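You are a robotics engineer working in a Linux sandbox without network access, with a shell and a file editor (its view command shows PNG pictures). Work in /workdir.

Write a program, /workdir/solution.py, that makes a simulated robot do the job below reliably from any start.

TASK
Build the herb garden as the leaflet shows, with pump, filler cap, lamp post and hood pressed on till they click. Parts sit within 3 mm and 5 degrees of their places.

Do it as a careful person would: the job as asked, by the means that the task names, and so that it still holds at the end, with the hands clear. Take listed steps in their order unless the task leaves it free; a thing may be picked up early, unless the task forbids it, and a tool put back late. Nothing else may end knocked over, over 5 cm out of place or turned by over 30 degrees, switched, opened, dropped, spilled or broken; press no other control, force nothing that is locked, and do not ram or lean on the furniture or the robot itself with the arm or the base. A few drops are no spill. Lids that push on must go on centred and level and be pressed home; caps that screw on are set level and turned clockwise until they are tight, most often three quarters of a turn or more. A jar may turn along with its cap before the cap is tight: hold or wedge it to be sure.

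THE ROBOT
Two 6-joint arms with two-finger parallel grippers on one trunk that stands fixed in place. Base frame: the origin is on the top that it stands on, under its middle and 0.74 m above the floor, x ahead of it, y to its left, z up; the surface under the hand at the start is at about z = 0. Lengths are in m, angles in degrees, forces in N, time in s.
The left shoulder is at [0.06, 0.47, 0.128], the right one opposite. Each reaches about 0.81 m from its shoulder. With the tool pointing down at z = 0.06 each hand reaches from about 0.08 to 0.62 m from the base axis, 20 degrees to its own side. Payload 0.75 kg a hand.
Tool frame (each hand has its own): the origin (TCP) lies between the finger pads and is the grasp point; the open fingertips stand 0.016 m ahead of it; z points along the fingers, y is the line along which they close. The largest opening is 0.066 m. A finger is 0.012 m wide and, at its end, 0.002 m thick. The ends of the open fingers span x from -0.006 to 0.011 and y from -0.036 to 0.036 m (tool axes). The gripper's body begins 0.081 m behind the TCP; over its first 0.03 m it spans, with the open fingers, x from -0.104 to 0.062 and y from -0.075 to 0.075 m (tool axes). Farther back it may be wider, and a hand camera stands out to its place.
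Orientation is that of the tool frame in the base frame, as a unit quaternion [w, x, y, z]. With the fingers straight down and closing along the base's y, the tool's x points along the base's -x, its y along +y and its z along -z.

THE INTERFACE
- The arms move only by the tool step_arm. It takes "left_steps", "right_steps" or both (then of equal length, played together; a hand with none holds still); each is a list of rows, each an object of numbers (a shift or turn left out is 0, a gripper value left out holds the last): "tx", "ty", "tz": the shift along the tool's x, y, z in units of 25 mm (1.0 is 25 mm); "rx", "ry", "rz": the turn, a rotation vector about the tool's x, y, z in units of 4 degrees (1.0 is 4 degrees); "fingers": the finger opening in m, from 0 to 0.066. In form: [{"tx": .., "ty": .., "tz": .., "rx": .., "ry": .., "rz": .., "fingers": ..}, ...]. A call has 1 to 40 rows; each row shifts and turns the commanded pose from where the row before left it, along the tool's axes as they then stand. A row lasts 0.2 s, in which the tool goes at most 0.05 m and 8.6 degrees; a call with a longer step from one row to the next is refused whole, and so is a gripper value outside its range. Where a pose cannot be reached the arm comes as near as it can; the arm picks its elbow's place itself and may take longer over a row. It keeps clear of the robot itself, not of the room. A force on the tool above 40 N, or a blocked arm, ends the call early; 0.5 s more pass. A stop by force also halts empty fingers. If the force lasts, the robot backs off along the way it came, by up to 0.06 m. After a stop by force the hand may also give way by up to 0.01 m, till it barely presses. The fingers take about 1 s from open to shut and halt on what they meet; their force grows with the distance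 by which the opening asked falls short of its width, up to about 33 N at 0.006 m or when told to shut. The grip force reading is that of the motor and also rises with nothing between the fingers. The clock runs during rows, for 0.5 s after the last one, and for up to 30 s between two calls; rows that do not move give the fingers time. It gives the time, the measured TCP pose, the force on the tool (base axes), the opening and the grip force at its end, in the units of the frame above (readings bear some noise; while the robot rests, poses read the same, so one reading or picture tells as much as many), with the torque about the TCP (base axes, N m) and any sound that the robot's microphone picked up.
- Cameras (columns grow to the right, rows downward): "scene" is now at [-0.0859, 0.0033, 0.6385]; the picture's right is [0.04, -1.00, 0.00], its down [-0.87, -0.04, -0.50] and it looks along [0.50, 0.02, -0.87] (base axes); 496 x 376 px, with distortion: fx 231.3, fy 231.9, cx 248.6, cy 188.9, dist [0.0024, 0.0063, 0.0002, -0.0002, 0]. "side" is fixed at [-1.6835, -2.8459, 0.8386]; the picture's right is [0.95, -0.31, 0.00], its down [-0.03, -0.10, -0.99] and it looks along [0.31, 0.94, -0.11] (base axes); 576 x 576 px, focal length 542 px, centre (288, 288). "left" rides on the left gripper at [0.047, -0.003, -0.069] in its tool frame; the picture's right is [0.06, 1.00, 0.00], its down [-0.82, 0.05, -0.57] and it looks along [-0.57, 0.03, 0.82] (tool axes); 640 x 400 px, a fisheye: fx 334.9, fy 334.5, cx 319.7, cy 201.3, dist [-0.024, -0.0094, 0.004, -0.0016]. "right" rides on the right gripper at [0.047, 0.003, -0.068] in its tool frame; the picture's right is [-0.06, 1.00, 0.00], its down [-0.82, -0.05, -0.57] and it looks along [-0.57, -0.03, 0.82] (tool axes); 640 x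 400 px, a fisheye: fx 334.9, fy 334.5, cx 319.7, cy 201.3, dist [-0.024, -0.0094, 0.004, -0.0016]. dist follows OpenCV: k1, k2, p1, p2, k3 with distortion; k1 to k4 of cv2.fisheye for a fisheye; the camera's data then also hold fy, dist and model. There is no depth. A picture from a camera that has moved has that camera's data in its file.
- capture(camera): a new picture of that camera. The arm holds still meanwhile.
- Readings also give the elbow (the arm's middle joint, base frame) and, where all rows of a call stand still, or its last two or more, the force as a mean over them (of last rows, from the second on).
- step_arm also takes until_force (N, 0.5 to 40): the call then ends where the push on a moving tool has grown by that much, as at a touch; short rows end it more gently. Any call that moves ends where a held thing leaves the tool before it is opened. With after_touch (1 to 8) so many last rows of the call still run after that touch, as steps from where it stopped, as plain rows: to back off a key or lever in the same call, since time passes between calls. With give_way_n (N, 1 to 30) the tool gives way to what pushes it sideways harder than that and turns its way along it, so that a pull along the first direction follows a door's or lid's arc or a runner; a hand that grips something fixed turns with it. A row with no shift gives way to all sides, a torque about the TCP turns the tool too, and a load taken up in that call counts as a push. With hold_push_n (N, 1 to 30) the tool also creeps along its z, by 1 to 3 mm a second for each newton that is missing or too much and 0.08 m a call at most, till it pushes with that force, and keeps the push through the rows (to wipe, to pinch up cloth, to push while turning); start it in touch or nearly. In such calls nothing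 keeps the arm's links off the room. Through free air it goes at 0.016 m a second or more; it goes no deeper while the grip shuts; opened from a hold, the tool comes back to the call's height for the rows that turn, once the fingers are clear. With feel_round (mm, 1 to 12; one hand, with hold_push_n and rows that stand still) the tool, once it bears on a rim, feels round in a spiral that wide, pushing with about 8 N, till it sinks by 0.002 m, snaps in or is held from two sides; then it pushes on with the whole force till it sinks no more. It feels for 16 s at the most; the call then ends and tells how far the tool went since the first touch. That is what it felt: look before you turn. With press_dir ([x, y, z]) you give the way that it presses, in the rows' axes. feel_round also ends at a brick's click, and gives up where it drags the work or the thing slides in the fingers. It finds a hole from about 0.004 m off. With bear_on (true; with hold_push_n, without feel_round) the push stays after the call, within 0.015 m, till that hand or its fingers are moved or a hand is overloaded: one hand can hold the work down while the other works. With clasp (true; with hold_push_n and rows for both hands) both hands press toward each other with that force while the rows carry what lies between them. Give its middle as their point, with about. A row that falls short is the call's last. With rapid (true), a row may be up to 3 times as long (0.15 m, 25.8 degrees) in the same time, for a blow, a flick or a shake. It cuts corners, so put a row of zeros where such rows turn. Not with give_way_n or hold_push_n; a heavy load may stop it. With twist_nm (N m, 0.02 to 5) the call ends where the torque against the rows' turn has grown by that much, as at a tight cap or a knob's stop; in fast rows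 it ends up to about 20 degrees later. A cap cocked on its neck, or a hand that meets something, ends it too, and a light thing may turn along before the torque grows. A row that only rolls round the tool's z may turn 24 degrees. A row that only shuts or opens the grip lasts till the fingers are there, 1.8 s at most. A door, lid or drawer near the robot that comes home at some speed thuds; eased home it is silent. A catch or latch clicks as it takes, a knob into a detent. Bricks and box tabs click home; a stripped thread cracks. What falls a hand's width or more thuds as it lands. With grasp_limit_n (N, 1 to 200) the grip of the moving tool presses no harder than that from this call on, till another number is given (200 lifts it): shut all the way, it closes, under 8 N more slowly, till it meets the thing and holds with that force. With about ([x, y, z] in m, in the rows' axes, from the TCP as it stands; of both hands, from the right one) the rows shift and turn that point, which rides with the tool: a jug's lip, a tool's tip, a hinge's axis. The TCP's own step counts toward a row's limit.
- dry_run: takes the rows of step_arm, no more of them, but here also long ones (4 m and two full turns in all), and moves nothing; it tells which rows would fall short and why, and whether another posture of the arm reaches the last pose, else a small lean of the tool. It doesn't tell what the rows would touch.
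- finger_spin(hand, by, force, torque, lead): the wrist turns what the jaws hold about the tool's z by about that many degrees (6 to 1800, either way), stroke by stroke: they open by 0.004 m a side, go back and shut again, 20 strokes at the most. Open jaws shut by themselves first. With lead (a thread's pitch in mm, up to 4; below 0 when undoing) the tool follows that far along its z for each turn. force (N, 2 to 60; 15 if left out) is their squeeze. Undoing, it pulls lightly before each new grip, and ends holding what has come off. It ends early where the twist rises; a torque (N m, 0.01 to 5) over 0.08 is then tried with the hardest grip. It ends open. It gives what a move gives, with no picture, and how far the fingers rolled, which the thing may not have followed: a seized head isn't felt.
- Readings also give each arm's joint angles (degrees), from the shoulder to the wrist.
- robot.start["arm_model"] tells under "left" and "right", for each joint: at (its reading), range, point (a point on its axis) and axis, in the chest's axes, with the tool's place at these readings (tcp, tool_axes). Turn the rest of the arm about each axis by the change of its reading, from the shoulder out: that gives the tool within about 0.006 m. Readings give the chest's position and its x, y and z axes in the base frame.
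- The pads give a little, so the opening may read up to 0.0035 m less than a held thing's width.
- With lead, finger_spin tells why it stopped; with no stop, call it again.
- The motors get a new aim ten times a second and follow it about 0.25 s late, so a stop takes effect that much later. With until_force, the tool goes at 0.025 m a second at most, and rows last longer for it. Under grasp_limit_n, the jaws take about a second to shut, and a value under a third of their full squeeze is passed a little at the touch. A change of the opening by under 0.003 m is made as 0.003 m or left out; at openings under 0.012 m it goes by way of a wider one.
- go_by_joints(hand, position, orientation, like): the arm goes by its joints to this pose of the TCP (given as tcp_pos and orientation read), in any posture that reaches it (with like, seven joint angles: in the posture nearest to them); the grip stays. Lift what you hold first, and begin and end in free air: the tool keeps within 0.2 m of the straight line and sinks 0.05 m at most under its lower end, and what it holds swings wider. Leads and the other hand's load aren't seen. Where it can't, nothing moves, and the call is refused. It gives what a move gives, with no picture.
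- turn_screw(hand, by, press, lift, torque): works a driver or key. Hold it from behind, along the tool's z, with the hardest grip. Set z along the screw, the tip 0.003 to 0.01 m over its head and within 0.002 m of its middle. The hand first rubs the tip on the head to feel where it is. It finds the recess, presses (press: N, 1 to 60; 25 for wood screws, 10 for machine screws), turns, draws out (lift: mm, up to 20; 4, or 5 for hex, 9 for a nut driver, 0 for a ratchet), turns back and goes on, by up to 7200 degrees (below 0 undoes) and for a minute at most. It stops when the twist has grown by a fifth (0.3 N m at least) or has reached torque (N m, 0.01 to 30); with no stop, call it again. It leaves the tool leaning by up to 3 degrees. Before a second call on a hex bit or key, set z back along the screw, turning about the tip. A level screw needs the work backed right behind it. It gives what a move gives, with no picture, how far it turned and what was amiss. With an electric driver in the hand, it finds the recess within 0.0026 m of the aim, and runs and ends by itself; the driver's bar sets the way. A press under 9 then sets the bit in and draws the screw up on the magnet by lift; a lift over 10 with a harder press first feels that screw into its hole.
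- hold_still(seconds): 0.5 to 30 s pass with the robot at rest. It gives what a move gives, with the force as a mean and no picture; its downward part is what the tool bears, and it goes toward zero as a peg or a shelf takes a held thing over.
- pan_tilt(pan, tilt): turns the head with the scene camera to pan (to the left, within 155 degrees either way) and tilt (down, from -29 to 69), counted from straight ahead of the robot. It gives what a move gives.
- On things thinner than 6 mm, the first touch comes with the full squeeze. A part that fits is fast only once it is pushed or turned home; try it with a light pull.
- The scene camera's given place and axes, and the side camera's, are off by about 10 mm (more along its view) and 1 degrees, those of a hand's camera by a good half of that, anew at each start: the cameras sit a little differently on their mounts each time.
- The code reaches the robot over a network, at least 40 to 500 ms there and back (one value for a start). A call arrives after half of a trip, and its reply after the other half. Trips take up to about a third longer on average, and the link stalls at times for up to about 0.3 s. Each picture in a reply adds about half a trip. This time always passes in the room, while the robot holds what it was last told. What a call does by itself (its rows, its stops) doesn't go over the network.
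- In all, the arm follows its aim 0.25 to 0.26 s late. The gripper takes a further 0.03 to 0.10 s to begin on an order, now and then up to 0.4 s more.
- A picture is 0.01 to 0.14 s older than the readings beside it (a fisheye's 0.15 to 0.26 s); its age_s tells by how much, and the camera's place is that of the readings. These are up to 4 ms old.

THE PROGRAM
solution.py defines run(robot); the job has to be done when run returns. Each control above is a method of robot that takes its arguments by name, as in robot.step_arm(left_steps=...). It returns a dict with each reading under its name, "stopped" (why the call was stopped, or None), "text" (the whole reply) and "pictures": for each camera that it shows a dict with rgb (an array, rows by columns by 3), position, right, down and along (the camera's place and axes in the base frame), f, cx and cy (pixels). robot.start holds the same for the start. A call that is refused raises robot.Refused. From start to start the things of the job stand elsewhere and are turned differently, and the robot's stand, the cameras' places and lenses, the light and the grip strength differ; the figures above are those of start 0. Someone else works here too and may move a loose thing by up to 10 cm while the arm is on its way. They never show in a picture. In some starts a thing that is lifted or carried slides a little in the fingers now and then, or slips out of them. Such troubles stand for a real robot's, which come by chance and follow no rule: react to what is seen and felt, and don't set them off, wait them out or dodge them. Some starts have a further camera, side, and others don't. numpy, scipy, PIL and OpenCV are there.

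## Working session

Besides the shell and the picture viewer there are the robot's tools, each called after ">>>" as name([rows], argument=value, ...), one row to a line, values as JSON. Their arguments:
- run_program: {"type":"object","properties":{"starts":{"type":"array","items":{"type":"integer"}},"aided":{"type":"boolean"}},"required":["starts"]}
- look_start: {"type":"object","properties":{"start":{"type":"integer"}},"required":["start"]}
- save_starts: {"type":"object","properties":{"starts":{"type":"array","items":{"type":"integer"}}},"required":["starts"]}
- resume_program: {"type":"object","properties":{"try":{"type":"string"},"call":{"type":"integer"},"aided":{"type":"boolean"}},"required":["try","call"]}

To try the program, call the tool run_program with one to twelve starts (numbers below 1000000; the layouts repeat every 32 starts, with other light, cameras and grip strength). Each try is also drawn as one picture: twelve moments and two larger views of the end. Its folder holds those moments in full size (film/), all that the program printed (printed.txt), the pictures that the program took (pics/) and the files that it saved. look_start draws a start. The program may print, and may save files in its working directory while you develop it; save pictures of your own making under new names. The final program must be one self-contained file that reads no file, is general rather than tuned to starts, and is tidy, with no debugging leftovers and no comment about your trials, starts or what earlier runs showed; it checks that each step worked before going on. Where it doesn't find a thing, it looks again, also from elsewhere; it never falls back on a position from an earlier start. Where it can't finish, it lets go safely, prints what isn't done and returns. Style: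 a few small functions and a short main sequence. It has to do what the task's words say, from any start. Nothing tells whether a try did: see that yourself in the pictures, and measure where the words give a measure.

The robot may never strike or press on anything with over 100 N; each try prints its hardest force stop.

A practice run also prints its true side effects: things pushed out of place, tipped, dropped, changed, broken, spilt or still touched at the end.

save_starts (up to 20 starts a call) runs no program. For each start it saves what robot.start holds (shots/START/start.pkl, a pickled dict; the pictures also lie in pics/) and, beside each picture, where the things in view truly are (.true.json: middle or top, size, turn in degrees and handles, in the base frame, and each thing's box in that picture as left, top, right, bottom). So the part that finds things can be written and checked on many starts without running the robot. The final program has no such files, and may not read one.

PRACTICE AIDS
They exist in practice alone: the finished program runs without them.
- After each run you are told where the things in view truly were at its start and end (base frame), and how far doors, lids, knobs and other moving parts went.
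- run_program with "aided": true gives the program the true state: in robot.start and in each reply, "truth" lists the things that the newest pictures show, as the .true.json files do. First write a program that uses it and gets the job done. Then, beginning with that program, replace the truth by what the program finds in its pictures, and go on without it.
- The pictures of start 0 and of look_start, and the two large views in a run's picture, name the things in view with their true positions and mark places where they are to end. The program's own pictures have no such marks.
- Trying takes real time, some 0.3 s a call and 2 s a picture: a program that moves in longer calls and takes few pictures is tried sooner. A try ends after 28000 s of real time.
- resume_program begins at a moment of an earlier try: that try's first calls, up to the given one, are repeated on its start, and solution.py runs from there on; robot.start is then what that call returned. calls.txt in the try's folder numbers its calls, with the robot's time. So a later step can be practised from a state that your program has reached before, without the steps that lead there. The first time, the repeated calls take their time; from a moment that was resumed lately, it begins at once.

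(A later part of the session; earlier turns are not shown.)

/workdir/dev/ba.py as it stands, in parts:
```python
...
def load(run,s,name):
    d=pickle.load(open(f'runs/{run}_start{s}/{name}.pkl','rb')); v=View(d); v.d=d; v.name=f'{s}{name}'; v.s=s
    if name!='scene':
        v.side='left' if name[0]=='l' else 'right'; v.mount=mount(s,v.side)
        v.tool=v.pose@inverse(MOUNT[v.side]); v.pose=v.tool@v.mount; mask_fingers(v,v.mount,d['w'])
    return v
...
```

```bash
cd /workdir && cat src/g_find.py
```

```text
# ---------------------------------------------------------------- finding things

DARK, GREEN, RED, PALE = 1, 2, 3, 4
CELL = 0.004
PERCH = 0.11  # Above this height a part may rest on the pots or the domes.


def white_of(views):
    """The colour that this camera gives to grey."""
    pixels = np.vstack([view.image[::4, ::4][view.clear[::4, ::4] > 0] for view in views])
    level = pixels.mean(1)
    pixels = pixels[(level > np.median(level)) & (np.ptp(pixels, axis=1) < 0.25 * level) & (pixels.max(1) < 245)]
    return np.median(pixels / pixels.mean(1, keepdims=True), 0).astype(np.float32)


def tints_of(view, white):
    """Marks the pixels that have the colour of a part."""
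    r, g, b = cv2.split(cv2.blur(view.image, (3, 3)) / white)
    top = np.maximum(np.maximum(r, g), b) + 1
    level = np.percentile(top[::4, ::4][view.clear[::4, ::4] > 0], 60)
    tints = np.zeros(top.shape, np.uint8)
    tints[(g - b) - 1.2 * (r - g) > 0.06 * top] = PALE
    tints[top < level * (0.6 - 0.45 * np.maximum(r - b, 0) / top)] = DARK
    tints[g - np.maximum(r, b) > 0.18 * top + 4] = GREEN
    tints[r - np.maximum(g, b) > 0.45 * top + 8] = RED
    return tints


def agreement(points, views, screens=()):
    """For each tint and point, how well the views agree that the point has this tint."""
    votes = np.zeros((5, len(points)), np.float32)
    for view in views:
        near = np.flatnonzero(np.linalg.norm(points - view.eye, axis=1) < 0.5)
        uv = view.project(points[near])
        tint, seen = sample(view.tints, uv, cv2.INTER_NEAREST), view.shows(uv)
        plain = np.flatnonzero(seen & (tint == 0))
        for screen in screens:
            back = inverse(screen.pose)
            seen[plain] &= ~screen.shape.hides(apply(back, view.eye), apply(back, points[near[plain]]))
        votes[tint[seen], near[seen]] += 1
    return votes / (votes + votes[0] + 0.6)


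class Hull:
    """The cells of space that look like a part from all sides, apart from those of the known things."""

    def __init__(self, views, things, low, high):
        self.low = np.array(low) - 16 * CELL
        size = ((np.array(high) - self.low) / (2 * CELL)).astype(int) + 8
        coarse = np.indices(size - 16).reshape(3, -1).T + 8
        likely = np.zeros(size, bool)
        likely[tuple(coarse.T)] = agreement(self.low + (2 * coarse + 0.5) * CELL, views)[1:].max(0) > 0.5
        self.cells = np.argwhere(likely.repeat(2, 0).repeat(2, 1).repeat(2, 2))
        self.size = 2 * size
        self.values = np.ones((5, len(self.cells)))
        for thing in things:
            self.clear(thing, 0.012 if thing.kind in ('fixed', 'leaflet') else 0.0 if thing.kind == 'board' else 0.005)
        screens = [thing for thing in things if thing.kind in ('tank', 'board')]
        self.values = np.clip(3 * agreement(self.points, views, screens) - 1.6, 0, 1)
        self.keep(self.values[1:].max(0) > 0)

    @property
    def points(self):
        return self.low + self.cells * CELL

    def keep(self, chosen):
        self.cells, self.values = self.cells[chosen], self.values[:, chosen]

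    def clear(self, thing, margin):
        self.keep(thing.shape.distance(apply(inverse(thing.pose), self.points)) > margin)

    def lump(self, tint):
        """The middle of the thickest lump of a tint and how full the space round it is."""
        grid = np.zeros(self.size, np.float32)
        grid[tuple(self.cells.T)] = self.values[tint]
        fullness = gaussian_filter(grid, 2.5, truncate=2.5)[tuple(self.cells.T)] * (self.values[tint] > 0.3)
        return (self.points[np.argmax(fullness)], fullness.max()) if len(fullness) else (np.zeros(3), 0.0)

    def placings(self, kind, spot):
        """The poses of a part near this spot in which it best fills the hull, each with its score."""
        tint, probes, turns = template(kind)
        origin = np.round((spot - self.low) / CELL).astype(int) - 24
        local = self.cells - origin
        inside = ((local >= 0) & (local < 49)).all(1)
        grid = np.zeros((49, 49, 49), np.float32)
        grid[tuple(local[inside].T)] = self.values[tint, inside]
        centres = np.argwhere(grid > 0.3)
        centres = centres[np.linalg.norm(centres - 24, axis=1) < 5.5]
        strides, flat = np.array([49 * 49, 49, 1]), grid.ravel()
        best = []
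        for R, offsets in zip(turns, probes):
            values = flat[(centres @ strides)[:, None] + offsets @ strides]
            scores = values[:, :PROBES].mean(1) - 0.7 * values[:, PROBES:].mean(1)
            best.append((scores.max(), pose(self.low + (origin + centres[scores.argmax()]) * CELL, R)))
        best.sort(key=lambda item: -item[0])
        return [(score, T @ pose(-Thing(kind, T).centre)) for score, T in best[:40]]


PROBES = 80
TINTS = {'pot': DARK, 'plug': DARK, 'pump': DARK, 'cap': GREEN, 'float': RED, 'dome': PALE}


@lru_cache(None)
def template(kind):
    """A part's tint, and for many turns of it the cells that lie within it and just outside it."""
    part = Thing(kind, np.eye(4))
    points = np.random.default_rng(0).uniform(-1, 1, (60000, 3)) * (part.radius + 0.007)
    depth = part.shape.distance(points + part.centre)
    points = np.vstack([points[depth < -0.001][:PROBES], points[(depth > 0.003) & (depth < 0.007)][:PROBES]])
    turns = [(turn(Z, bearing) @ turn(X, tilt) @ turn(Z, roll))[:3, :3] for tilt in range(0, 181, 18)
             for bearing in np.linspace(0, 360, 1 + int(22 * math.sin(math.radians(tilt))), endpoint=False)
             for roll in (range(0, 180, 22) if kind == 'pump' else [0])]
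    return TINTS[kind], [np.round(points @ R.T / CELL).astype(int) for R in turns], turns


def merit(found):
    return (found.share - 0.3) * found.count


def look_alikes(kind, T):
    """The poses in which a part has nearly the same outline as in this one."""
    if kind == 'pump':
        centre, turns = 0.017 * Z, Rotation.create_group('O').as_matrix()
        turns = [R for R in turns if R[:, 1].sum() > 0]
    else:
        centre, turns = 0.015 * Z if kind == 'dome' else Thing(kind, T).centre, [np.eye(3), spin(0, 180)]
    return [T @ pose(centre, R) @ pose(-centre) for R in turns]


def best_views(views, point, count, things=()):
    """The views that show this point from nearest."""
    points = point + 0.012 * np.vstack([X, Y, -X, -Y]) + 0.005 * Z
    screens = [thing for thing in things if thing.kind in ('tank', 'leaflet')]
    showing = [view for view in views if in_sight(view, points, screens).sum() > 2]
    return sorted(showing, key=lambda view: np.linalg.norm(view.eye - point))[:count]


def fit_part(kind, guess, views, others, shifts=4, turns=12, reaches=(8, 5, 3, 2)):
    """Fits a part to the views; shifts and turns tell how far off the guess may be, in base axes about its middle."""
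    covariance = carried(doubt(shifts, turns), pose(Thing(kind, guess).centre, guess[:3, :3].T))
    return fit(SHAPES[kind], guess, views, covariance, reaches, others)


# Parts with the same outline either way round: the turn between the two ways, the face with a hollow, and rings across that.
HOLLOWS = {'cap': (shift(z=0.014) @ turn(X, 180), -Z, [circle(radius, 0) for radius in (4, 9, 13, 16)]),
           'deck': (turn(Z, 180), Z, [circle(radius, 12, -43) for radius in (1, 4, 8, 11)])}


def right_way_up(kind, T, views, others):
    """This pose of a tapered part, or the one turned end for end if that clearly fits better."""
    wide, flipped = (16, 12, 8, 5, 3, 2), look_alikes(kind, T)[1]
    now = max((fit_part(kind, T, views, others, 3, 6, reaches) for reaches in ((3, 2), wide)), key=merit)
    over = fit_part(kind, flipped, views, others, 3, 6, wide)
    return over.pose if over.share > max(0.55, now.share + 0.05) and merit(over) > 1.1 * merit(now) else T


def right_way_round(kind, T, views, others):
    """This pose of a part, or the one with the same outline if that has the hollow where the views show it."""
    if kind not in HOLLOWS:
        return right_way_up(kind, T, views, others) if kind in ('plug', 'dome') else T
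    over, face, rings = HOLLOWS[kind]

    def hollowness(T):
        points = apply(T, rings)
        shades = [np.log(1 + sample(view.image, view.project(points))) for view in views
                  if angle(view.eye - points[0, 0], T[:3, :3] @ face) < 63
                  and in_sight(view, np.vstack(points), [Thing(kind, T), *others]).all()]
        return sum(min(np.abs(np.diff(shade, axis=0)).mean() - 0.08, 0.08) for shade in shades)

    return max(T, T @ over, key=hollowness)


def levelled(T, z):
    return shift(T[0, 3], T[1, 3], z) @ turn(Z, heading(T[:3, 0]))


def search(kind, groups, views, others=(), blur=5, keep=8, tilt=0.5):
    """The fits of a large, flat thing, best first, out of groups of poses that each share one turn."""
    shape, maps, starts = SHAPES[kind], [view.edge_maps(blur) for view in views], []
    for poses in groups:
        back = inverse(np.mean(poses, 0))
        support, shown = sum((np.array(edge_support(view, edge_map, shape.seen_from(apply(back, view.eye)), poses))
                              for view, edge_map in zip(views, maps)), np.zeros((2, len(poses))))
        score = support / (shown + 0.3)
        starts += [(score[k], poses[k]) for k in np.argsort(-score)[:2]]
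    starts.sort(key=lambda start: -start[0])
    reaches = blur, blur // 2 + 2, 3, 2, 2
    fits = [fit_part(kind, T, views, others, (10, 10, 3), (tilt, tilt, 4), reaches) for _, T in starts[:keep]]
    return sorted(fits, key=lambda found: -found.share * found.count ** 0.3)


def level_poses(xs, ys, z, yaws):
    places = np.array([shift(x, y, z) for x in xs for y in ys])
    return [places @ turn(Z, yaw) for yaw in yaws]


def room_below(kind, T, things):
    """How far a part at this pose floats over what could bear it; below zero if it is sunk into it."""
    points = apply(T, SHAPES[kind].skin)
    return min([points[:, 2].min()] + [thing.shape.distance(apply(inverse(thing.pose), points)).min()
                                       for thing in things if thing.kind in ('board', 'tank', 'deck')])


def dropped(kind, poses, things):
    """The poses let down onto what would bear the part, leaving out those with nothing close below them."""
    falls = ((shift(z=-drop) @ T for drop in np.arange(-0.012, 0.026, 0.002)) for T in poses)
    landed = (next((T for T in fall if room_below(kind, T, things) < 0), None) for fall in falls)
    return [T for T in landed if T is not None]


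def at_rest(kind, T):
    """The poses in which a part would stand, or lie along its present bearing, with its middle where it is."""
    part, bearing = Thing(kind, T), heading(T[:3, 2])
    if kind == 'pump':
        turns = [turn(Z, yaw) for yaw in range(0, 180, 20)]
    else:
        turns = [turn(Z, bearing + back) @ turn(Y, tilt) for back, tilt in zip((0, 180), (0, 180))]
        turns += [turn(Z, bearing + back) @ turn(Y, HANDLING[kind].rests[-1]) for back in (0, 180)]
    return [pose(part.middle) @ R @ pose(-part.centre) for R in turns]


def overlaps(part, things):
    return any(np.linalg.norm(thing.middle - part.middle) < 0.015 for thing in things
               if thing.kind == part.kind or thing.kind in TINTS and thing.middle[2] < 0.06)


def best_fit(kind, guesses, views, others, reach):
    """The best fit of a part from these guesses, and from the poses that look like the best of them."""
    def worth(found):
        return merit(found) - 1e5 * max(0, -0.003 - room_below(kind, found.pose, others))

    found = max((fit_part(kind, T, views, others, reaches=(reach, 7, 5, 3)) for T in guesses), key=worth)
    if found.share < 0.25:
        return found
    guesses = look_alikes(kind, found.pose) + dropped(kind, at_rest(kind, found.pose)[:4 * (kind != 'pump')], others)
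    found = max((fit_part(kind, T, views, others, 3, 8, (6, 4, 3, 2)) for T in guesses), key=worth)
    return fit_part(kind, right_way_round(kind, found.pose, views, others), views, others, 2, 5, (3, 2))


def part_at(hull, spot, kinds, views, things):
    """The part of one of these kinds that the lump at this spot turns out to be, or None."""
    placings = {kind: hull.placings(kind, spot) for kind in kinds}
    shapely = max(found[0][0] for found in placings.values())
    views, best = best_views(views, spot, 5, things), (None, Fit(None, None, 0, 0))
    for tried, reach in ((slice(3), 9), (slice(3, 40, 2), 14)):
        for kind, found in placings.items():
            floating = [T for _, T in found[tried]]
            guesses = dropped(kind, floating + at_rest(kind, found[0][1]), things) + floating * int(spot[2] > PERCH)
            if found[0][0] > max(0.15, shapely - 0.3) and guesses:
                fitted = best_fit(kind, guesses, views, things, reach)
                best = max(best, (kind, fitted), key=lambda item: merit(item[1]))
                note('cand', kind, reach, spot * 1000, found[0][0], fitted.share, fitted.count, angle(fitted.pose[:3, 2], Z))
        if best[1].share > 0.68 or shapely < 0.65:
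            break
    part = best[1].share > 0.5 and best[1].count > 100 and Thing(best[0], best[1].pose)
    return part if part and not overlaps(part, things) else None


def dark_spots(views, things, low, high, heights):
    """The places where something small and dark lies flat, apart from the known things; the plainest first."""
    xs, ys, spots = np.arange(low[0], high[0], CELL), np.arange(low[1], high[1], CELL), []
    for z in heights:
        grid = np.stack(np.meshgrid(xs, ys, z), -1).reshape(-1, 3)
        dark = agreement(grid, views)[DARK].reshape(len(ys), len(xs))
        plain = gaussian_filter(dark, 1.5) - gaussian_filter(dark, 5)
        peaks = ((plain == maximum_filter(plain, 9)) & (plain > 0.1)).ravel()
        spots += [(value, spot) for value, spot in zip(plain.ravel()[peaks], grid[peaks]) if all(
            thing.shape.distance(apply(inverse(thing.pose), spot)) > (thing.kind != 'board') * 0.008 for thing in things)]
    return [spot for _, spot in sorted(spots, key=lambda item: -item[0])]


def post_in(views, things, low, high):
    """The post, lying or else leaning, found by its black tenon, or None."""
    lying, leaning = ((0.01, 0.03), (86, 90, 94), [0]), ((0.01, 0.03, 0.07, 0.11, 0.14), range(54, 127, 4), [0, 90])
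    for heights, tilts, rolls in (lying, leaning):
        for spot in dark_spots(views, things, low, high, heights)[:12]:
            groups = [[pose(spot - 0.002 * Z) @ turn(Z, yaw) @ turn(Y, tilt) @ turn(Z, roll) @ shift(z=-0.0125) for tilt in tilts]
                      for yaw in range(0, 360, 3) for roll in rolls]
            found = search('post', groups, best_views(views, spot, 4, things), things, 15, 3, 2)[0]
            found = fit_part('post', found.pose, best_views(views, Thing('post', found.pose).middle, 8, things), things)
            note('post?', spot * 1000, found.share, found.count)
            if found.share > 0.55 and found.count > 400:
                return Thing('post', found.pose)
    return None


def hood_in(hull, views, things):
    """The hood, found by its long green stripe, or None."""
    points = hull.points[hull.values[GREEN] > 0.3]
    if len(points) < 30:
        return None
    pairs = points[np.random.default_rng(0).integers(len(points), size=(300, 2))]
    lines = [points[np.linalg.norm(np.cross(points - a, unit(b - a)), axis=1) < 0.01] for a, b in pairs if (a != b).any()]
    stripe = max(lines, key=lambda line: len(np.unique(np.round(np.linalg.norm(line - line[0], axis=1) / 0.01))))
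    along = np.linalg.svd(stripe - stripe.mean(0), full_matrices=False)[2][0]
    spans = (stripe - stripe.mean(0)) @ along
    middle = stripe.mean(0) + along * (spans.min() + spans.max()) / 2
    places = [middle - drop * Z + slide * along for drop in (0, 0.006, 0.012) for slide in (-0.01, 0, 0.01)]
    for tilts in (range(-20, 21, 5), range(-100, 101, 5)):
        groups = [[frame(place, Z - along[2] * along, way * along) @ turn(Y, tilt) @ shift(0.076, 0, -0.015) for place in places]
                  for way in (1, -1) for tilt in tilts]
        found = search('hood', groups, best_views(views, middle, 4, things), things, 11, 4, 3)[0]
        found = fit_part('hood', found.pose, best_views(views, middle, 8, things), things, 3, 3)
        if found.share > 0.45:
            return Thing('hood', found.pose)
    return None


def parts_in(views, things, wanted, low, high):
    """Those of the wanted parts (a list of kinds) that the views show within this box of space."""
    hull, wanted, known = Hull(views, things, low, high), list(wanted), list(things)

    def accept(part):
        if part:
            known.append(part)
            wanted.remove(part.kind)
            hull.clear(part, 0.009)

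    if 'hood' in wanted:
        accept(hood_in(hull, views, known))
    for tint in (RED, GREEN, PALE, DARK):
        for _ in range(60):
            kinds = [kind for kind in TINTS if TINTS[kind] == tint and kind in wanted]
            spot, fullness = hull.lump(tint)
            if fullness < 0.15 or not kinds:
                break
            part = part_at(hull, spot, kinds, views, known)
            accept(part)
            hull.keep(np.linalg.norm(hull.points - spot, axis=1) > (0.01 if part else 0.028))
    if 'post' in wanted:
        accept(post_in(views, known, low, high))
    return known[len(things):]


def deck_in(views, things, low, high):
    """The deck within this box of space, lying level or else leaning on the tank, in a list; empty if it is not there."""
    low, high = np.maximum(low, (0.1, -0.3, 0)), np.minimum(high, (0.6, 0.3, 1))
    xs, ys = np.arange(low[0], high[0], 0.012), np.arange(low[1], high[1], 0.012)
    near = best_views(views, np.r_[(low + high)[:2] / 2, 0.1], 3)
    if not (near and len(xs) and len(ys)):
        return []
    heights = np.arange(0.03, 0.11, 0.012)
    places = np.array([shift(x, y, z) for x in xs for y in ys if abs(y) < 0.13 for z in heights] or [shift()])
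    leaning = (places @ turn(Z, yaw) @ turn(Y, tilt) for yaw in range(-16, 17, 4) for tilt in range(-70, 71, 7))
    for groups, tilt in ((level_poses(xs, ys, BOARD_TOP, range(-88, 92, 4)), 0.5), (leaning, 4)):
        found = search('deck', groups, near, things, 17, 6, tilt)[0]
        found = fit_part('deck', found.pose, best_views(views, Thing('deck', found.pose).middle, 6, things), things, 3, 2)
        note('deck?', found.share, found.count, mm(found.pose))
        if found.share > 0.55:
            return [Thing('deck', right_way_round('deck', found.pose, views, things))]
    return []
```

```bash
cd /workdir && cat dev/off.py; ls dev; cat dev/mk; cat dev/build.sh; cat dev/head.py; python -c "
import json;print(json.load(open('runs/032_start231/pics/051_left.json')))"; sed -n 1,221p src/e_arm.py
```

```text
import pickle,glob,sys,time,copy,json
for _f in sorted(glob.glob('/workdir/src/[a-z]_*.py')): exec(compile(open(_f).read(),_f,'exec'))
np.set_printoptions(precision=2,suppress=True,linewidth=220)
class Fake:
    def __init__(s,n): s.start=pickle.load(open(f'/workdir/shots/{n%32}/start.pkl','rb'))
def mm(T): return step_of(T)*[1000,1000,1000,57.3,57.3,57.3]
def draw(view,things,scale=1.0,label='',crop=None,gamma=0.75,others=()):
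    im=(np.clip(view.image/255,0,1)**gamma*255).astype(np.uint8)[:,:,::-1]; im=cv2.resize(im,None,fx=scale,fy=scale,interpolation=cv2.INTER_CUBIC); U=np.zeros((0,2))
    for t in things:
        P=apply(t.pose,edges_in_sight(t.shape,t.pose,view,[o for o in others if o is not t])[0]); u=(view.project(P)+.5)*scale-.5
        if not len(U): U=u
        for x in u: im[max(0,int(round(x[1]))):int(round(x[1]))+1+(scale>1.4),max(0,int(round(x[0]))):int(round(x[0]))+1+(scale>1.4)]=(255,0,255)
    if crop:
        c=U.mean(0).astype(int) if len(U) else np.array([0,0]); im=cv2.copyMakeBorder(im,crop,crop,crop,crop,0)[c[1]+crop//2:c[1]+crop//2+crop,c[0]+crop//2:c[0]+crop//2+crop]
    im=im[::-1,::-1].copy() if view.fisheye else im.copy()
    cv2.putText(im,label,(5,18),0,0.55,(0,255,255),2); return im
def sheet(ims,cols,out='/workdir/tmp/a.png'):
    h=max(i.shape[0] for i in ims); w=max(i.shape[1] for i in ims); ims=[cv2.copyMakeBorder(i,0,h-i.shape[0],0,w-i.shape[1],0) for i in ims]
    while len(ims)%cols: ims.append(ims[0]*0)
    cv2.imwrite(out,np.vstack([np.hstack(ims[i:i+cols]) for i in range(0,len(ims),cols)]))
from PIL import Image
def picture(run,n,cam):
    d=json.load(open(f'{run}/pics/{n:03d}_{cam}.json')); d['rgb']=np.array(Image.open(f'{run}/pics/{n:03d}_{cam}.png').convert('RGB')); return d
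def looks(run):
    """all hand views of a run, placed with the arm errors known then"""
    run=glob.glob(f'/workdir/runs/{run}*')[0]; s=int(run.split('start')[1]); out={}
    with open(run+'/views.pkl','rb') as f:
        while True:
            try: d=pickle.load(f)
            except EOFError: break
            d['run']=run; d['start']=s; out[d['n']]=d
    for side in ('left','right'):
        files=[int(f.split('/')[-1].split('_')[0]) for f in glob.glob(f'{run}/pics/*_{side}.png')]; files=sorted(k for k in files if k); mine=[d for d in out.values() if d['side']==side]
        for d,k in zip(mine[::-1],files[::-1]): d['pic']=k
    return out
def view_of(d,errors=None):
    a=Arm(Fake(d['start']),d['side']); a.q=d['q']; a.errors=d['errors'] if errors is None else errors; a.width=d['width']
    v=a.placed(View(picture(d['run'],d['pic'],d['side']))); v.arm=a; v.things=[Thing(k,T) for k,T in d['things']]; v.d=d; return v
def load_ck(path,old=False):
    Grip.__new__.__defaults__=(0,)
    class U(pickle.Unpickler):
        def persistent_load(s,p): return None if p=='robot' else globals()[p[1]] if p[0]=='c' else SHAPES[p[1]]
    return U(open(glob.glob('/workdir/runs/'+path)[0],'rb')).load()[1]
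def note(*a): pass
aid.py
ba.py
ba2.py
build.sh
c1.py
c2.py
cov.py
crops.py
e1.py
e2.py
e3.py
ed.py
ends.py
f1.py
f2.py
f3.py
f4.py
final.py
fingfit.py
h1.py
h2.py
h3.py
head.py
k1.py
k2.py
kin0.py
lg
lib0.py
lib1.py
m1.py
m10.py
m11.py
m2.py
m3.py
m4.py
m5.py
m6.py
m7.py
m8.py
m9.py
mk
mod0.py
mont.py
off.py
p1.py
p2.py
p3.py
p4.py
p5.py
p6.py
p7.py
p8.py
q1.py
q2.py
r.py
seg
show.py
sim.py
t1.py
t2.py
t3.py
t4.py
u1.py
u2.py
u3.py
u4.py
u5.py
u6.py
u7.py
u8.py
u9.py
v1.py
v2.py
v3.py
v4.py
va
vis0.py
w1.py
w2.py
w3.py
w4.py
w5.py
w6.py
w7.py
w8.py
x1.py
x2.py
x3.py
x4.py
x5.py
x6.py
x7.py
x8.py
y1.py
y2.py
y3.py
z1.py
z10.py
z11.py
z12.py
z13.py
z14.py
z15.py
z16.py
z17.py
z18.py
z19.py
z2.py
z3.py
z4.py
z5.py
z6.py
z7.py
z8.py
z9.py
#!/bin/bash
# mk            -> fresh logged build;  mk RUN i -> resume after seat i
cd /workdir; if [ -n "$1" ]; then echo "def run(robot): resumed(robot,'$1',$2)" > dev/r.py; grep "CHECKPOINT s$2\$" runs/$1/log.txt; else : > dev/r.py; fi
dev/build.sh dev/head.py dev/aid.py dev/x5.py dev/r.py
#!/bin/bash
cd /workdir; cat src/[a-z]_*.py "$@" > solution.py; python -m py_compile solution.py && wc -l solution.py


import pickle, time, os, traceback
np.set_printoptions(precision=2, suppress=True, linewidth=220)
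def mm(T): return step_of(T)*[1000,1000,1000,57.3,57.3,57.3]
class Logged:
    def __init__(s, robot):
        s._r=robot; s.start=robot.start; s.Refused=robot.Refused; s.n=0; s.cap=950; s.last=robot.start; s.truth=robot.start.get('truth')
    def __getattr__(s, name):
        f=getattr(s._r,name)
        def call(**kw):
            if s.n>=s.cap: raise RuntimeError('call cap')
            r=f(**kw); s.n+=1
            if r.get('truth'): s.truth=r['truth']
            if name!='capture':
                s.last=r; extra=r['text'].split('head pan, tilt:')[-1].split('\n',1)[1:]
                extra=[l for l in (extra[0].split('\n') if extra else []) if not l.startswith(('hardest press','stops so far'))]
                if extra: log('   >>',name,{k:v for k,v in kw.items() if 'steps' not in k},' | '.join(extra))
            return r
        return call
ROBOT=None
def log(*a):
    with open('log.txt','a') as f: print('%4d %6.1f'%(ROBOT.n,ROBOT.last['t']),*a,file=f)
_look=Arm.capture
def _logged_look(self):
    v=_look(self); v.n=ROBOT.n
    with open('views.pkl','ab') as f: pickle.dump(dict(n=ROBOT.n,side=self.side,q=self.q,errors=self.errors,width=self.width,truth=ROBOT.truth,load=self.load and self.load.kind,held=self.held,things=[(t.kind,t.pose) for t in BENCH.things if t.kind in SHAPES] if BENCH else []),f)
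    return v
Arm.capture=_logged_look
BENCH=None
class _P(pickle.Pickler):
    def persistent_id(s,o):
        if o is ROBOT: return 'robot'
        if isinstance(o,type) and o.__name__ in globals() and globals()[o.__name__] is o and o.__module__==Arm.__module__: return ('c',o.__name__)
        if isinstance(o,Shape):
            for k,v in SHAPES.items():
                if v is o: return ('s',k)
class _U(pickle.Unpickler):
    def persistent_load(s,p): return ROBOT if p=='robot' else globals()[p[1]] if p[0]=='c' else SHAPES[p[1]]
def checkpoint(name,*extra):
    with open('ck_%s.pkl'%name,'wb') as f: _P(f).dump((ROBOT.n,BENCH,extra))
    log('CHECKPOINT',name)
def restore(path):
    global BENCH
    ROBOT.n,BENCH,extra=_U(open(path,'rb')).load(); return (BENCH,)+extra
def truth_of(name): return [t for t in ROBOT.truth if t['name']==name]
def note(*a): log(*[round(float(x),2) if isinstance(x,(float,np.floating)) else (x[:60] if isinstance(x,str) else x) for x in a])
{'position': [0.2774, 0.2376, 0.2681], 'right': [0.9893, 0.1459, 0.0004], 'down': [0.1189, -0.8077, 0.5775], 'along': [0.0845, -0.5713, -0.8164], 'f': 334.9, 'cx': 319.7, 'cy': 201.3, 'fy': 334.5, 'dist': [-0.024, -0.0094, 0.004, -0.0016], 'model': 'fisheye', 'age_s': 0.185}


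# ---------------------------------------------------------------- the arms

OPEN = 0.066
STILL = {'tx': 0.0}
TIP = np.array([0.0035, 0, 0.0166])
STIFFNESS = np.array([100, 270, 370, 55, 130, 30.0])
READING_DOUBT = doubt(0.5, 0.08)
MOUNT_DOUBT = doubt([3.7, 3.7, 7], 0.45)
ERROR_SIZES = np.r_[2, 1, 1, 3, 3, 3, 0.014, 0.014, 0.004, [0.005] * 3, np.sqrt(np.diag(MOUNT_DOUBT))]
FINGER = np.array([[8.45, 0, 16.6], [-1.45, 0, 16.7], [-18.35, 4.67, -30], [-28, 7.3, -56], [-28, 60, -56],
                   [29, 60, -50], [29, 40, -38], [17.75, 22, -30], [8.45, 1.97, 16.6]]) / 1000


def finger_outline(width):
    """The edges of both fingers that their camera sees."""
    shape = Shape(2.5, dark=5, gloom=0)
    for side in (1, -1):
        corners = (FINGER + [0, width / 2, 0]) * [1, side, 1]
        for a, b, start, end in ((0, 1, 0.1, 0.9), (1, 2, 0.04, 0.8), (7, 8, 0.3, 0.96)):
            a, b = corners[a], corners[b]
            to_eye = unit([0.047, 0, -0.068] - a)
            out = side * unit(np.cross(b - a, to_eye))
            shape.edge(a + start * (b - a), a + end * (b - a), unit(out + 2 * to_eye), unit(out - 2 * to_eye))
    return shape


def lag(q, way):
    """How far the motors' aim leads the joints that have just turned this way (0: they stand midway)."""
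    elbow = 0.306 * math.sin(math.radians(q[1] + 11.2))
    hand = HAND * forward(np.r_[0, q[1:]])[:3, 2]
    middle = [0, -0.81 - 2.8 * elbow - 1.1 * hand[0], -0.39, 2.3 * hand[1], -hand[0], 0]
    return middle + way * np.array([0.16, 0.87 + 1.45 * elbow, 0.41, 0.15, 0.2, 0.16])


def paced(path, stride):
    """The path of joint angles resampled, with a soft start and end; stride is the longest step in metres."""
    poses = [forward(q) for q in path]
    steps = np.array([step_of(inverse(a) @ b) for a, b in zip(poses, poses[1:])])
    sizes = np.max([np.linalg.norm(steps[:, :3], axis=1), 0.28 * np.linalg.norm(steps[:, 3:], axis=1),
                    0.004 * np.abs(np.diff(path, axis=0)).max(1)], 0)
    gone = np.r_[0, np.cumsum(sizes + 1e-9)]
    count = int(gone[-1] / stride) + 3 if gone[-1] > 0.004 else 1
    speeds = np.minimum(np.minimum(np.arange(count), np.arange(count)[::-1]) + 1, 3)
    marks = gone[-1] * np.cumsum(speeds) / speeds.sum()
    return list(np.array([np.interp(marks, gone, joint) for joint in np.array(path).T]).T)


class Arm:
    """One arm. Its true geometry is learnt from what its camera sees of its own fingers and of the tank."""

    def __init__(self, robot, side):
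        self.robot, self.side, self.outward = robot, side, 1 if side == 'left' else -1
        self.signs = np.array([-1, 1, 1, -1, 1, -1]) if side == 'left' else np.ones(6)
        self.shoulder = np.add(robot.start['chest position'], robot.start['arm_model'][side]['point'][1])
        along, right = [-0.574, 0.0346 * self.outward, 0.8182], [0.0603 * self.outward, 0.9982, 0]
        self.drawn_mount = frame([0.047, -0.003 * self.outward, -0.0682], along, np.cross(along, right))
        self.errors, self.error_doubt = np.zeros(18), np.diag(ERROR_SIZES ** 2)
        self.sightings = []
        self.load, self.grip, self.held, self.source = None, None, np.eye(4), None
        self.white, self.clicks = None, 0
        self.read(robot.start)
        self.aim = self.q + lag(self.q, 0)

    def read(self, reply):
        q = np.delete(reply[self.side + '_joint angles'], 2) * self.signs
        T = pose(reply[self.side + '_tcp_pos'] - self.shoulder,
                 Rotation.from_quat(np.roll(reply[self.side + '_orientation'], -1)).as_matrix())
        other = backward(T)
        self.q = q if other is None or np.abs(other - q).max() > 0.4 else (q + other) / 2
        self.width, self.force = reply[self.side + '_gripper_width'], np.array(reply[self.side + '_ft_force'])
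        self.stopped = reply['stopped']
        self.clicks += len(re.findall(r'heard:.*(snap|click)', reply['text']))
        if self.load:
            self.load.pose = self.tool @ self.held

    def tool_at(self, q, errors=None):
        errors = self.errors if errors is None else errors
        return pose(self.shoulder) @ motion(errors[6:12]) @ forward(q + errors[:6])

    @property
    def tool(self):
        return self.tool_at(self.q)

    def mount(self, errors=None):
        return self.drawn_mount @ motion((self.errors if errors is None else errors)[12:])

    def joints_for(self, T):
        q = backward(inverse(pose(self.shoulder) @ motion(self.errors[6:12])) @ T)
        if q is None:
            return None
        q = q - self.errors[:6]
        return q if (q > LOWEST).all() and (q < HIGHEST).all() else None

    # -- seeing

    def capture(self):
        return View(self.robot.capture(camera=self.side)['pictures'][self.side])

    def look(self):
        return self.placed(self.capture())

    def placed(self, view):
        view.q, view.pose = self.q, self.tool @ self.mount()
        for side in (1, -1):
            view.cover(apply(self.tool, (FINGER + [0, self.width / 2, 0]) * [1, side, 1]), 5)
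        return view

    def expected(self, q, target, errors):
        """Where the camera should see a target; without one, where it should see the fingers."""
        return inverse(self.mount(errors)) @ (np.eye(4) if target is None else inverse(self.tool_at(q, errors)) @ target)

    def misfit(self, q, target, seen):
        """How far a sighting is from what is expected, and how that changes with the arm's errors."""
        misses = np.array([step_of(inverse(seen) @ self.expected(q, target, self.errors + 1e-3 * ERROR_SIZES * nudge))
                           for nudge in np.vstack([np.zeros(18), np.eye(18)])])
        return misses[0], (misses[1:] - misses[0]).T / (1e-3 * ERROR_SIZES)

    def learn(self, view, shape, target):
        """Improves the arm's geometry from a shape of known pose in the view; tells whether it was found."""
        expected = self.expected(self.q, target, self.errors)
        J = self.misfit(self.q, target, expected)[1]
        noise = READING_DOUBT / (25 if target is None else 1)
        covariance = J @ self.error_doubt @ J.T + noise
        found = fit(shape, view.pose @ expected, [view], 4 * covariance, (12, 8, 5, 3, 2))
        if found.share < 0.97 and np.trace(covariance[:3, :3]) > 0.003 ** 2:
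            found = max(found, fit_from_afar(shape, view.pose @ expected, view, 1.3 * covariance), key=lambda f: f.share)
        if found.share < 0.6 or found.count < 50:
            return False
        weight = np.linalg.solve(np.eye(6) + found.information @ noise, found.information)
        self.sightings.append((self.q, target, inverse(view.pose) @ found.pose, weight))
        for _ in range(3 if len(self.sightings) < 16 else 1):
            H, g = np.diag(ERROR_SIZES ** -2.0), self.errors / ERROR_SIZES ** 2
            for *sighting, weight in self.sightings:
                miss, J = self.misfit(*sighting)
                weight = weight / (1 + miss @ weight @ miss / 30 * (len(self.sightings) > 12))
                H, g = H + J.T @ weight @ J, g + J.T @ weight @ miss
            self.errors, self.error_doubt = self.errors - np.linalg.solve(H, g), inverse(H)
        return True

    def calibrate_on(self, tank):
        """Takes a picture and learns from the fingers and the tank in it."""
        view = self.capture()
        if self.learn(view, finger_outline(self.width), None):
            self.learn(self.placed(view), tank.shape, tank.pose)
        return self.placed(view)

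    # -- moving

    def step(self, rows, **options):
        self.read(self.robot.step_arm(**{self.side + '_steps': rows}, **options))

    def send(self, aims, **options):
        path = [self.aim]
        for aim in aims:
            step = step_of(inverse(forward(path[-1])) @ forward(aim))
            parts = 1 + int(max(np.linalg.norm(step[:3]) / 0.046, np.linalg.norm(step[3:]) / 0.135))
            path += list(np.linspace(path[-1], aim, parts + 1)[1:])
        rows = rows_along(path) + [STILL] * 2
        for some in np.array_split(rows, 1 + (len(rows) - 1) // 40):
            self.step(list(some), **options)
            if self.stopped:
                break
        self.aim = self.q.copy() if self.stopped else path[-1]

    def follow(self, path, stride=0.03, free=True):
        """Moves through these joint angles, leading each joint by what its friction holds back."""
        start, path = self.q, paced([self.q] + list(path), stride)
        aims, way = [], np.zeros(6)
        for before, q in zip([start] + path, path):
            way = np.where(np.abs(q - before) > 0.02, np.sign(q - before), way)
            aims.append(q + lag(q, way))
        self.send(aims)
        if free and not self.stopped:
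            lead, low, high = self.aim - self.q, lag(self.q, -1), lag(self.q, 1)
            moved = (self.q - path[max(0, len(path) - 4)] if len(path) > 3 else self.q - start) * way > 0.08
            self.aim += 0.7 * (np.where(moved, lag(self.q, way), np.clip(lead, low, high)) - lead)

    def line(self, start, end):
        """The joint angles along the straight way between two poses, or None where the arm cannot go."""
        step = step_of(inverse(start) @ end)
        count = 1 + int(max(np.linalg.norm(step[:3]) / 0.015, np.linalg.norm(step[3:]) / 0.1))
        path = [self.joints_for(start @ motion(step * k / count)) for k in range(1, count + 1)]
        return None if any(q is None for q in path) else path

    def glide(self, T, stride=0.012, free=True):
        path = self.line(self.tool, T)
        if path is None:
            raise Trouble('out of reach')
        self.follow(path, stride, free)

    def settle(self, T, across=0.001, height=0.0015, tries=5):
        """Corrects the pose till the fingertips are where they are meant to be."""
        for _ in range(tries):
            miss = apply(self.tool, TIP) - apply(T, TIP)
            if np.hypot(*miss[:2]) < across and abs(miss[2]) < height:
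                break
            self.glide(T)

    def short_of(self, T):
        """How far the fingertips are above where they would be in this pose."""
        return apply(self.tool, TIP)[2] - apply(T, TIP)[2]

    def press(self, T, force):
        """Bears straight down with about this force, keeping over the pose T."""
        q = self.joints_for(shift(z=self.short_of(T)) @ T)
        q = self.q if q is None else q
        lead = -force * np.degrees(np.degrees(jacobian(q)[2])) / STIFFNESS
        self.send([q + lag(q, np.clip(lead / 0.3, -1, 1)) + lead])

    def fingers(self, width, force=200):
        if abs(self.width - width) > 0.001:
            self.step([{'fingers': width}, STILL], grasp_limit_n=force)

    def has_hold(self):
        return self.width > max(0.002, self.grip.width - 0.006)


class Trouble(Exception):
    """A step did not work out; the message says why."""
```

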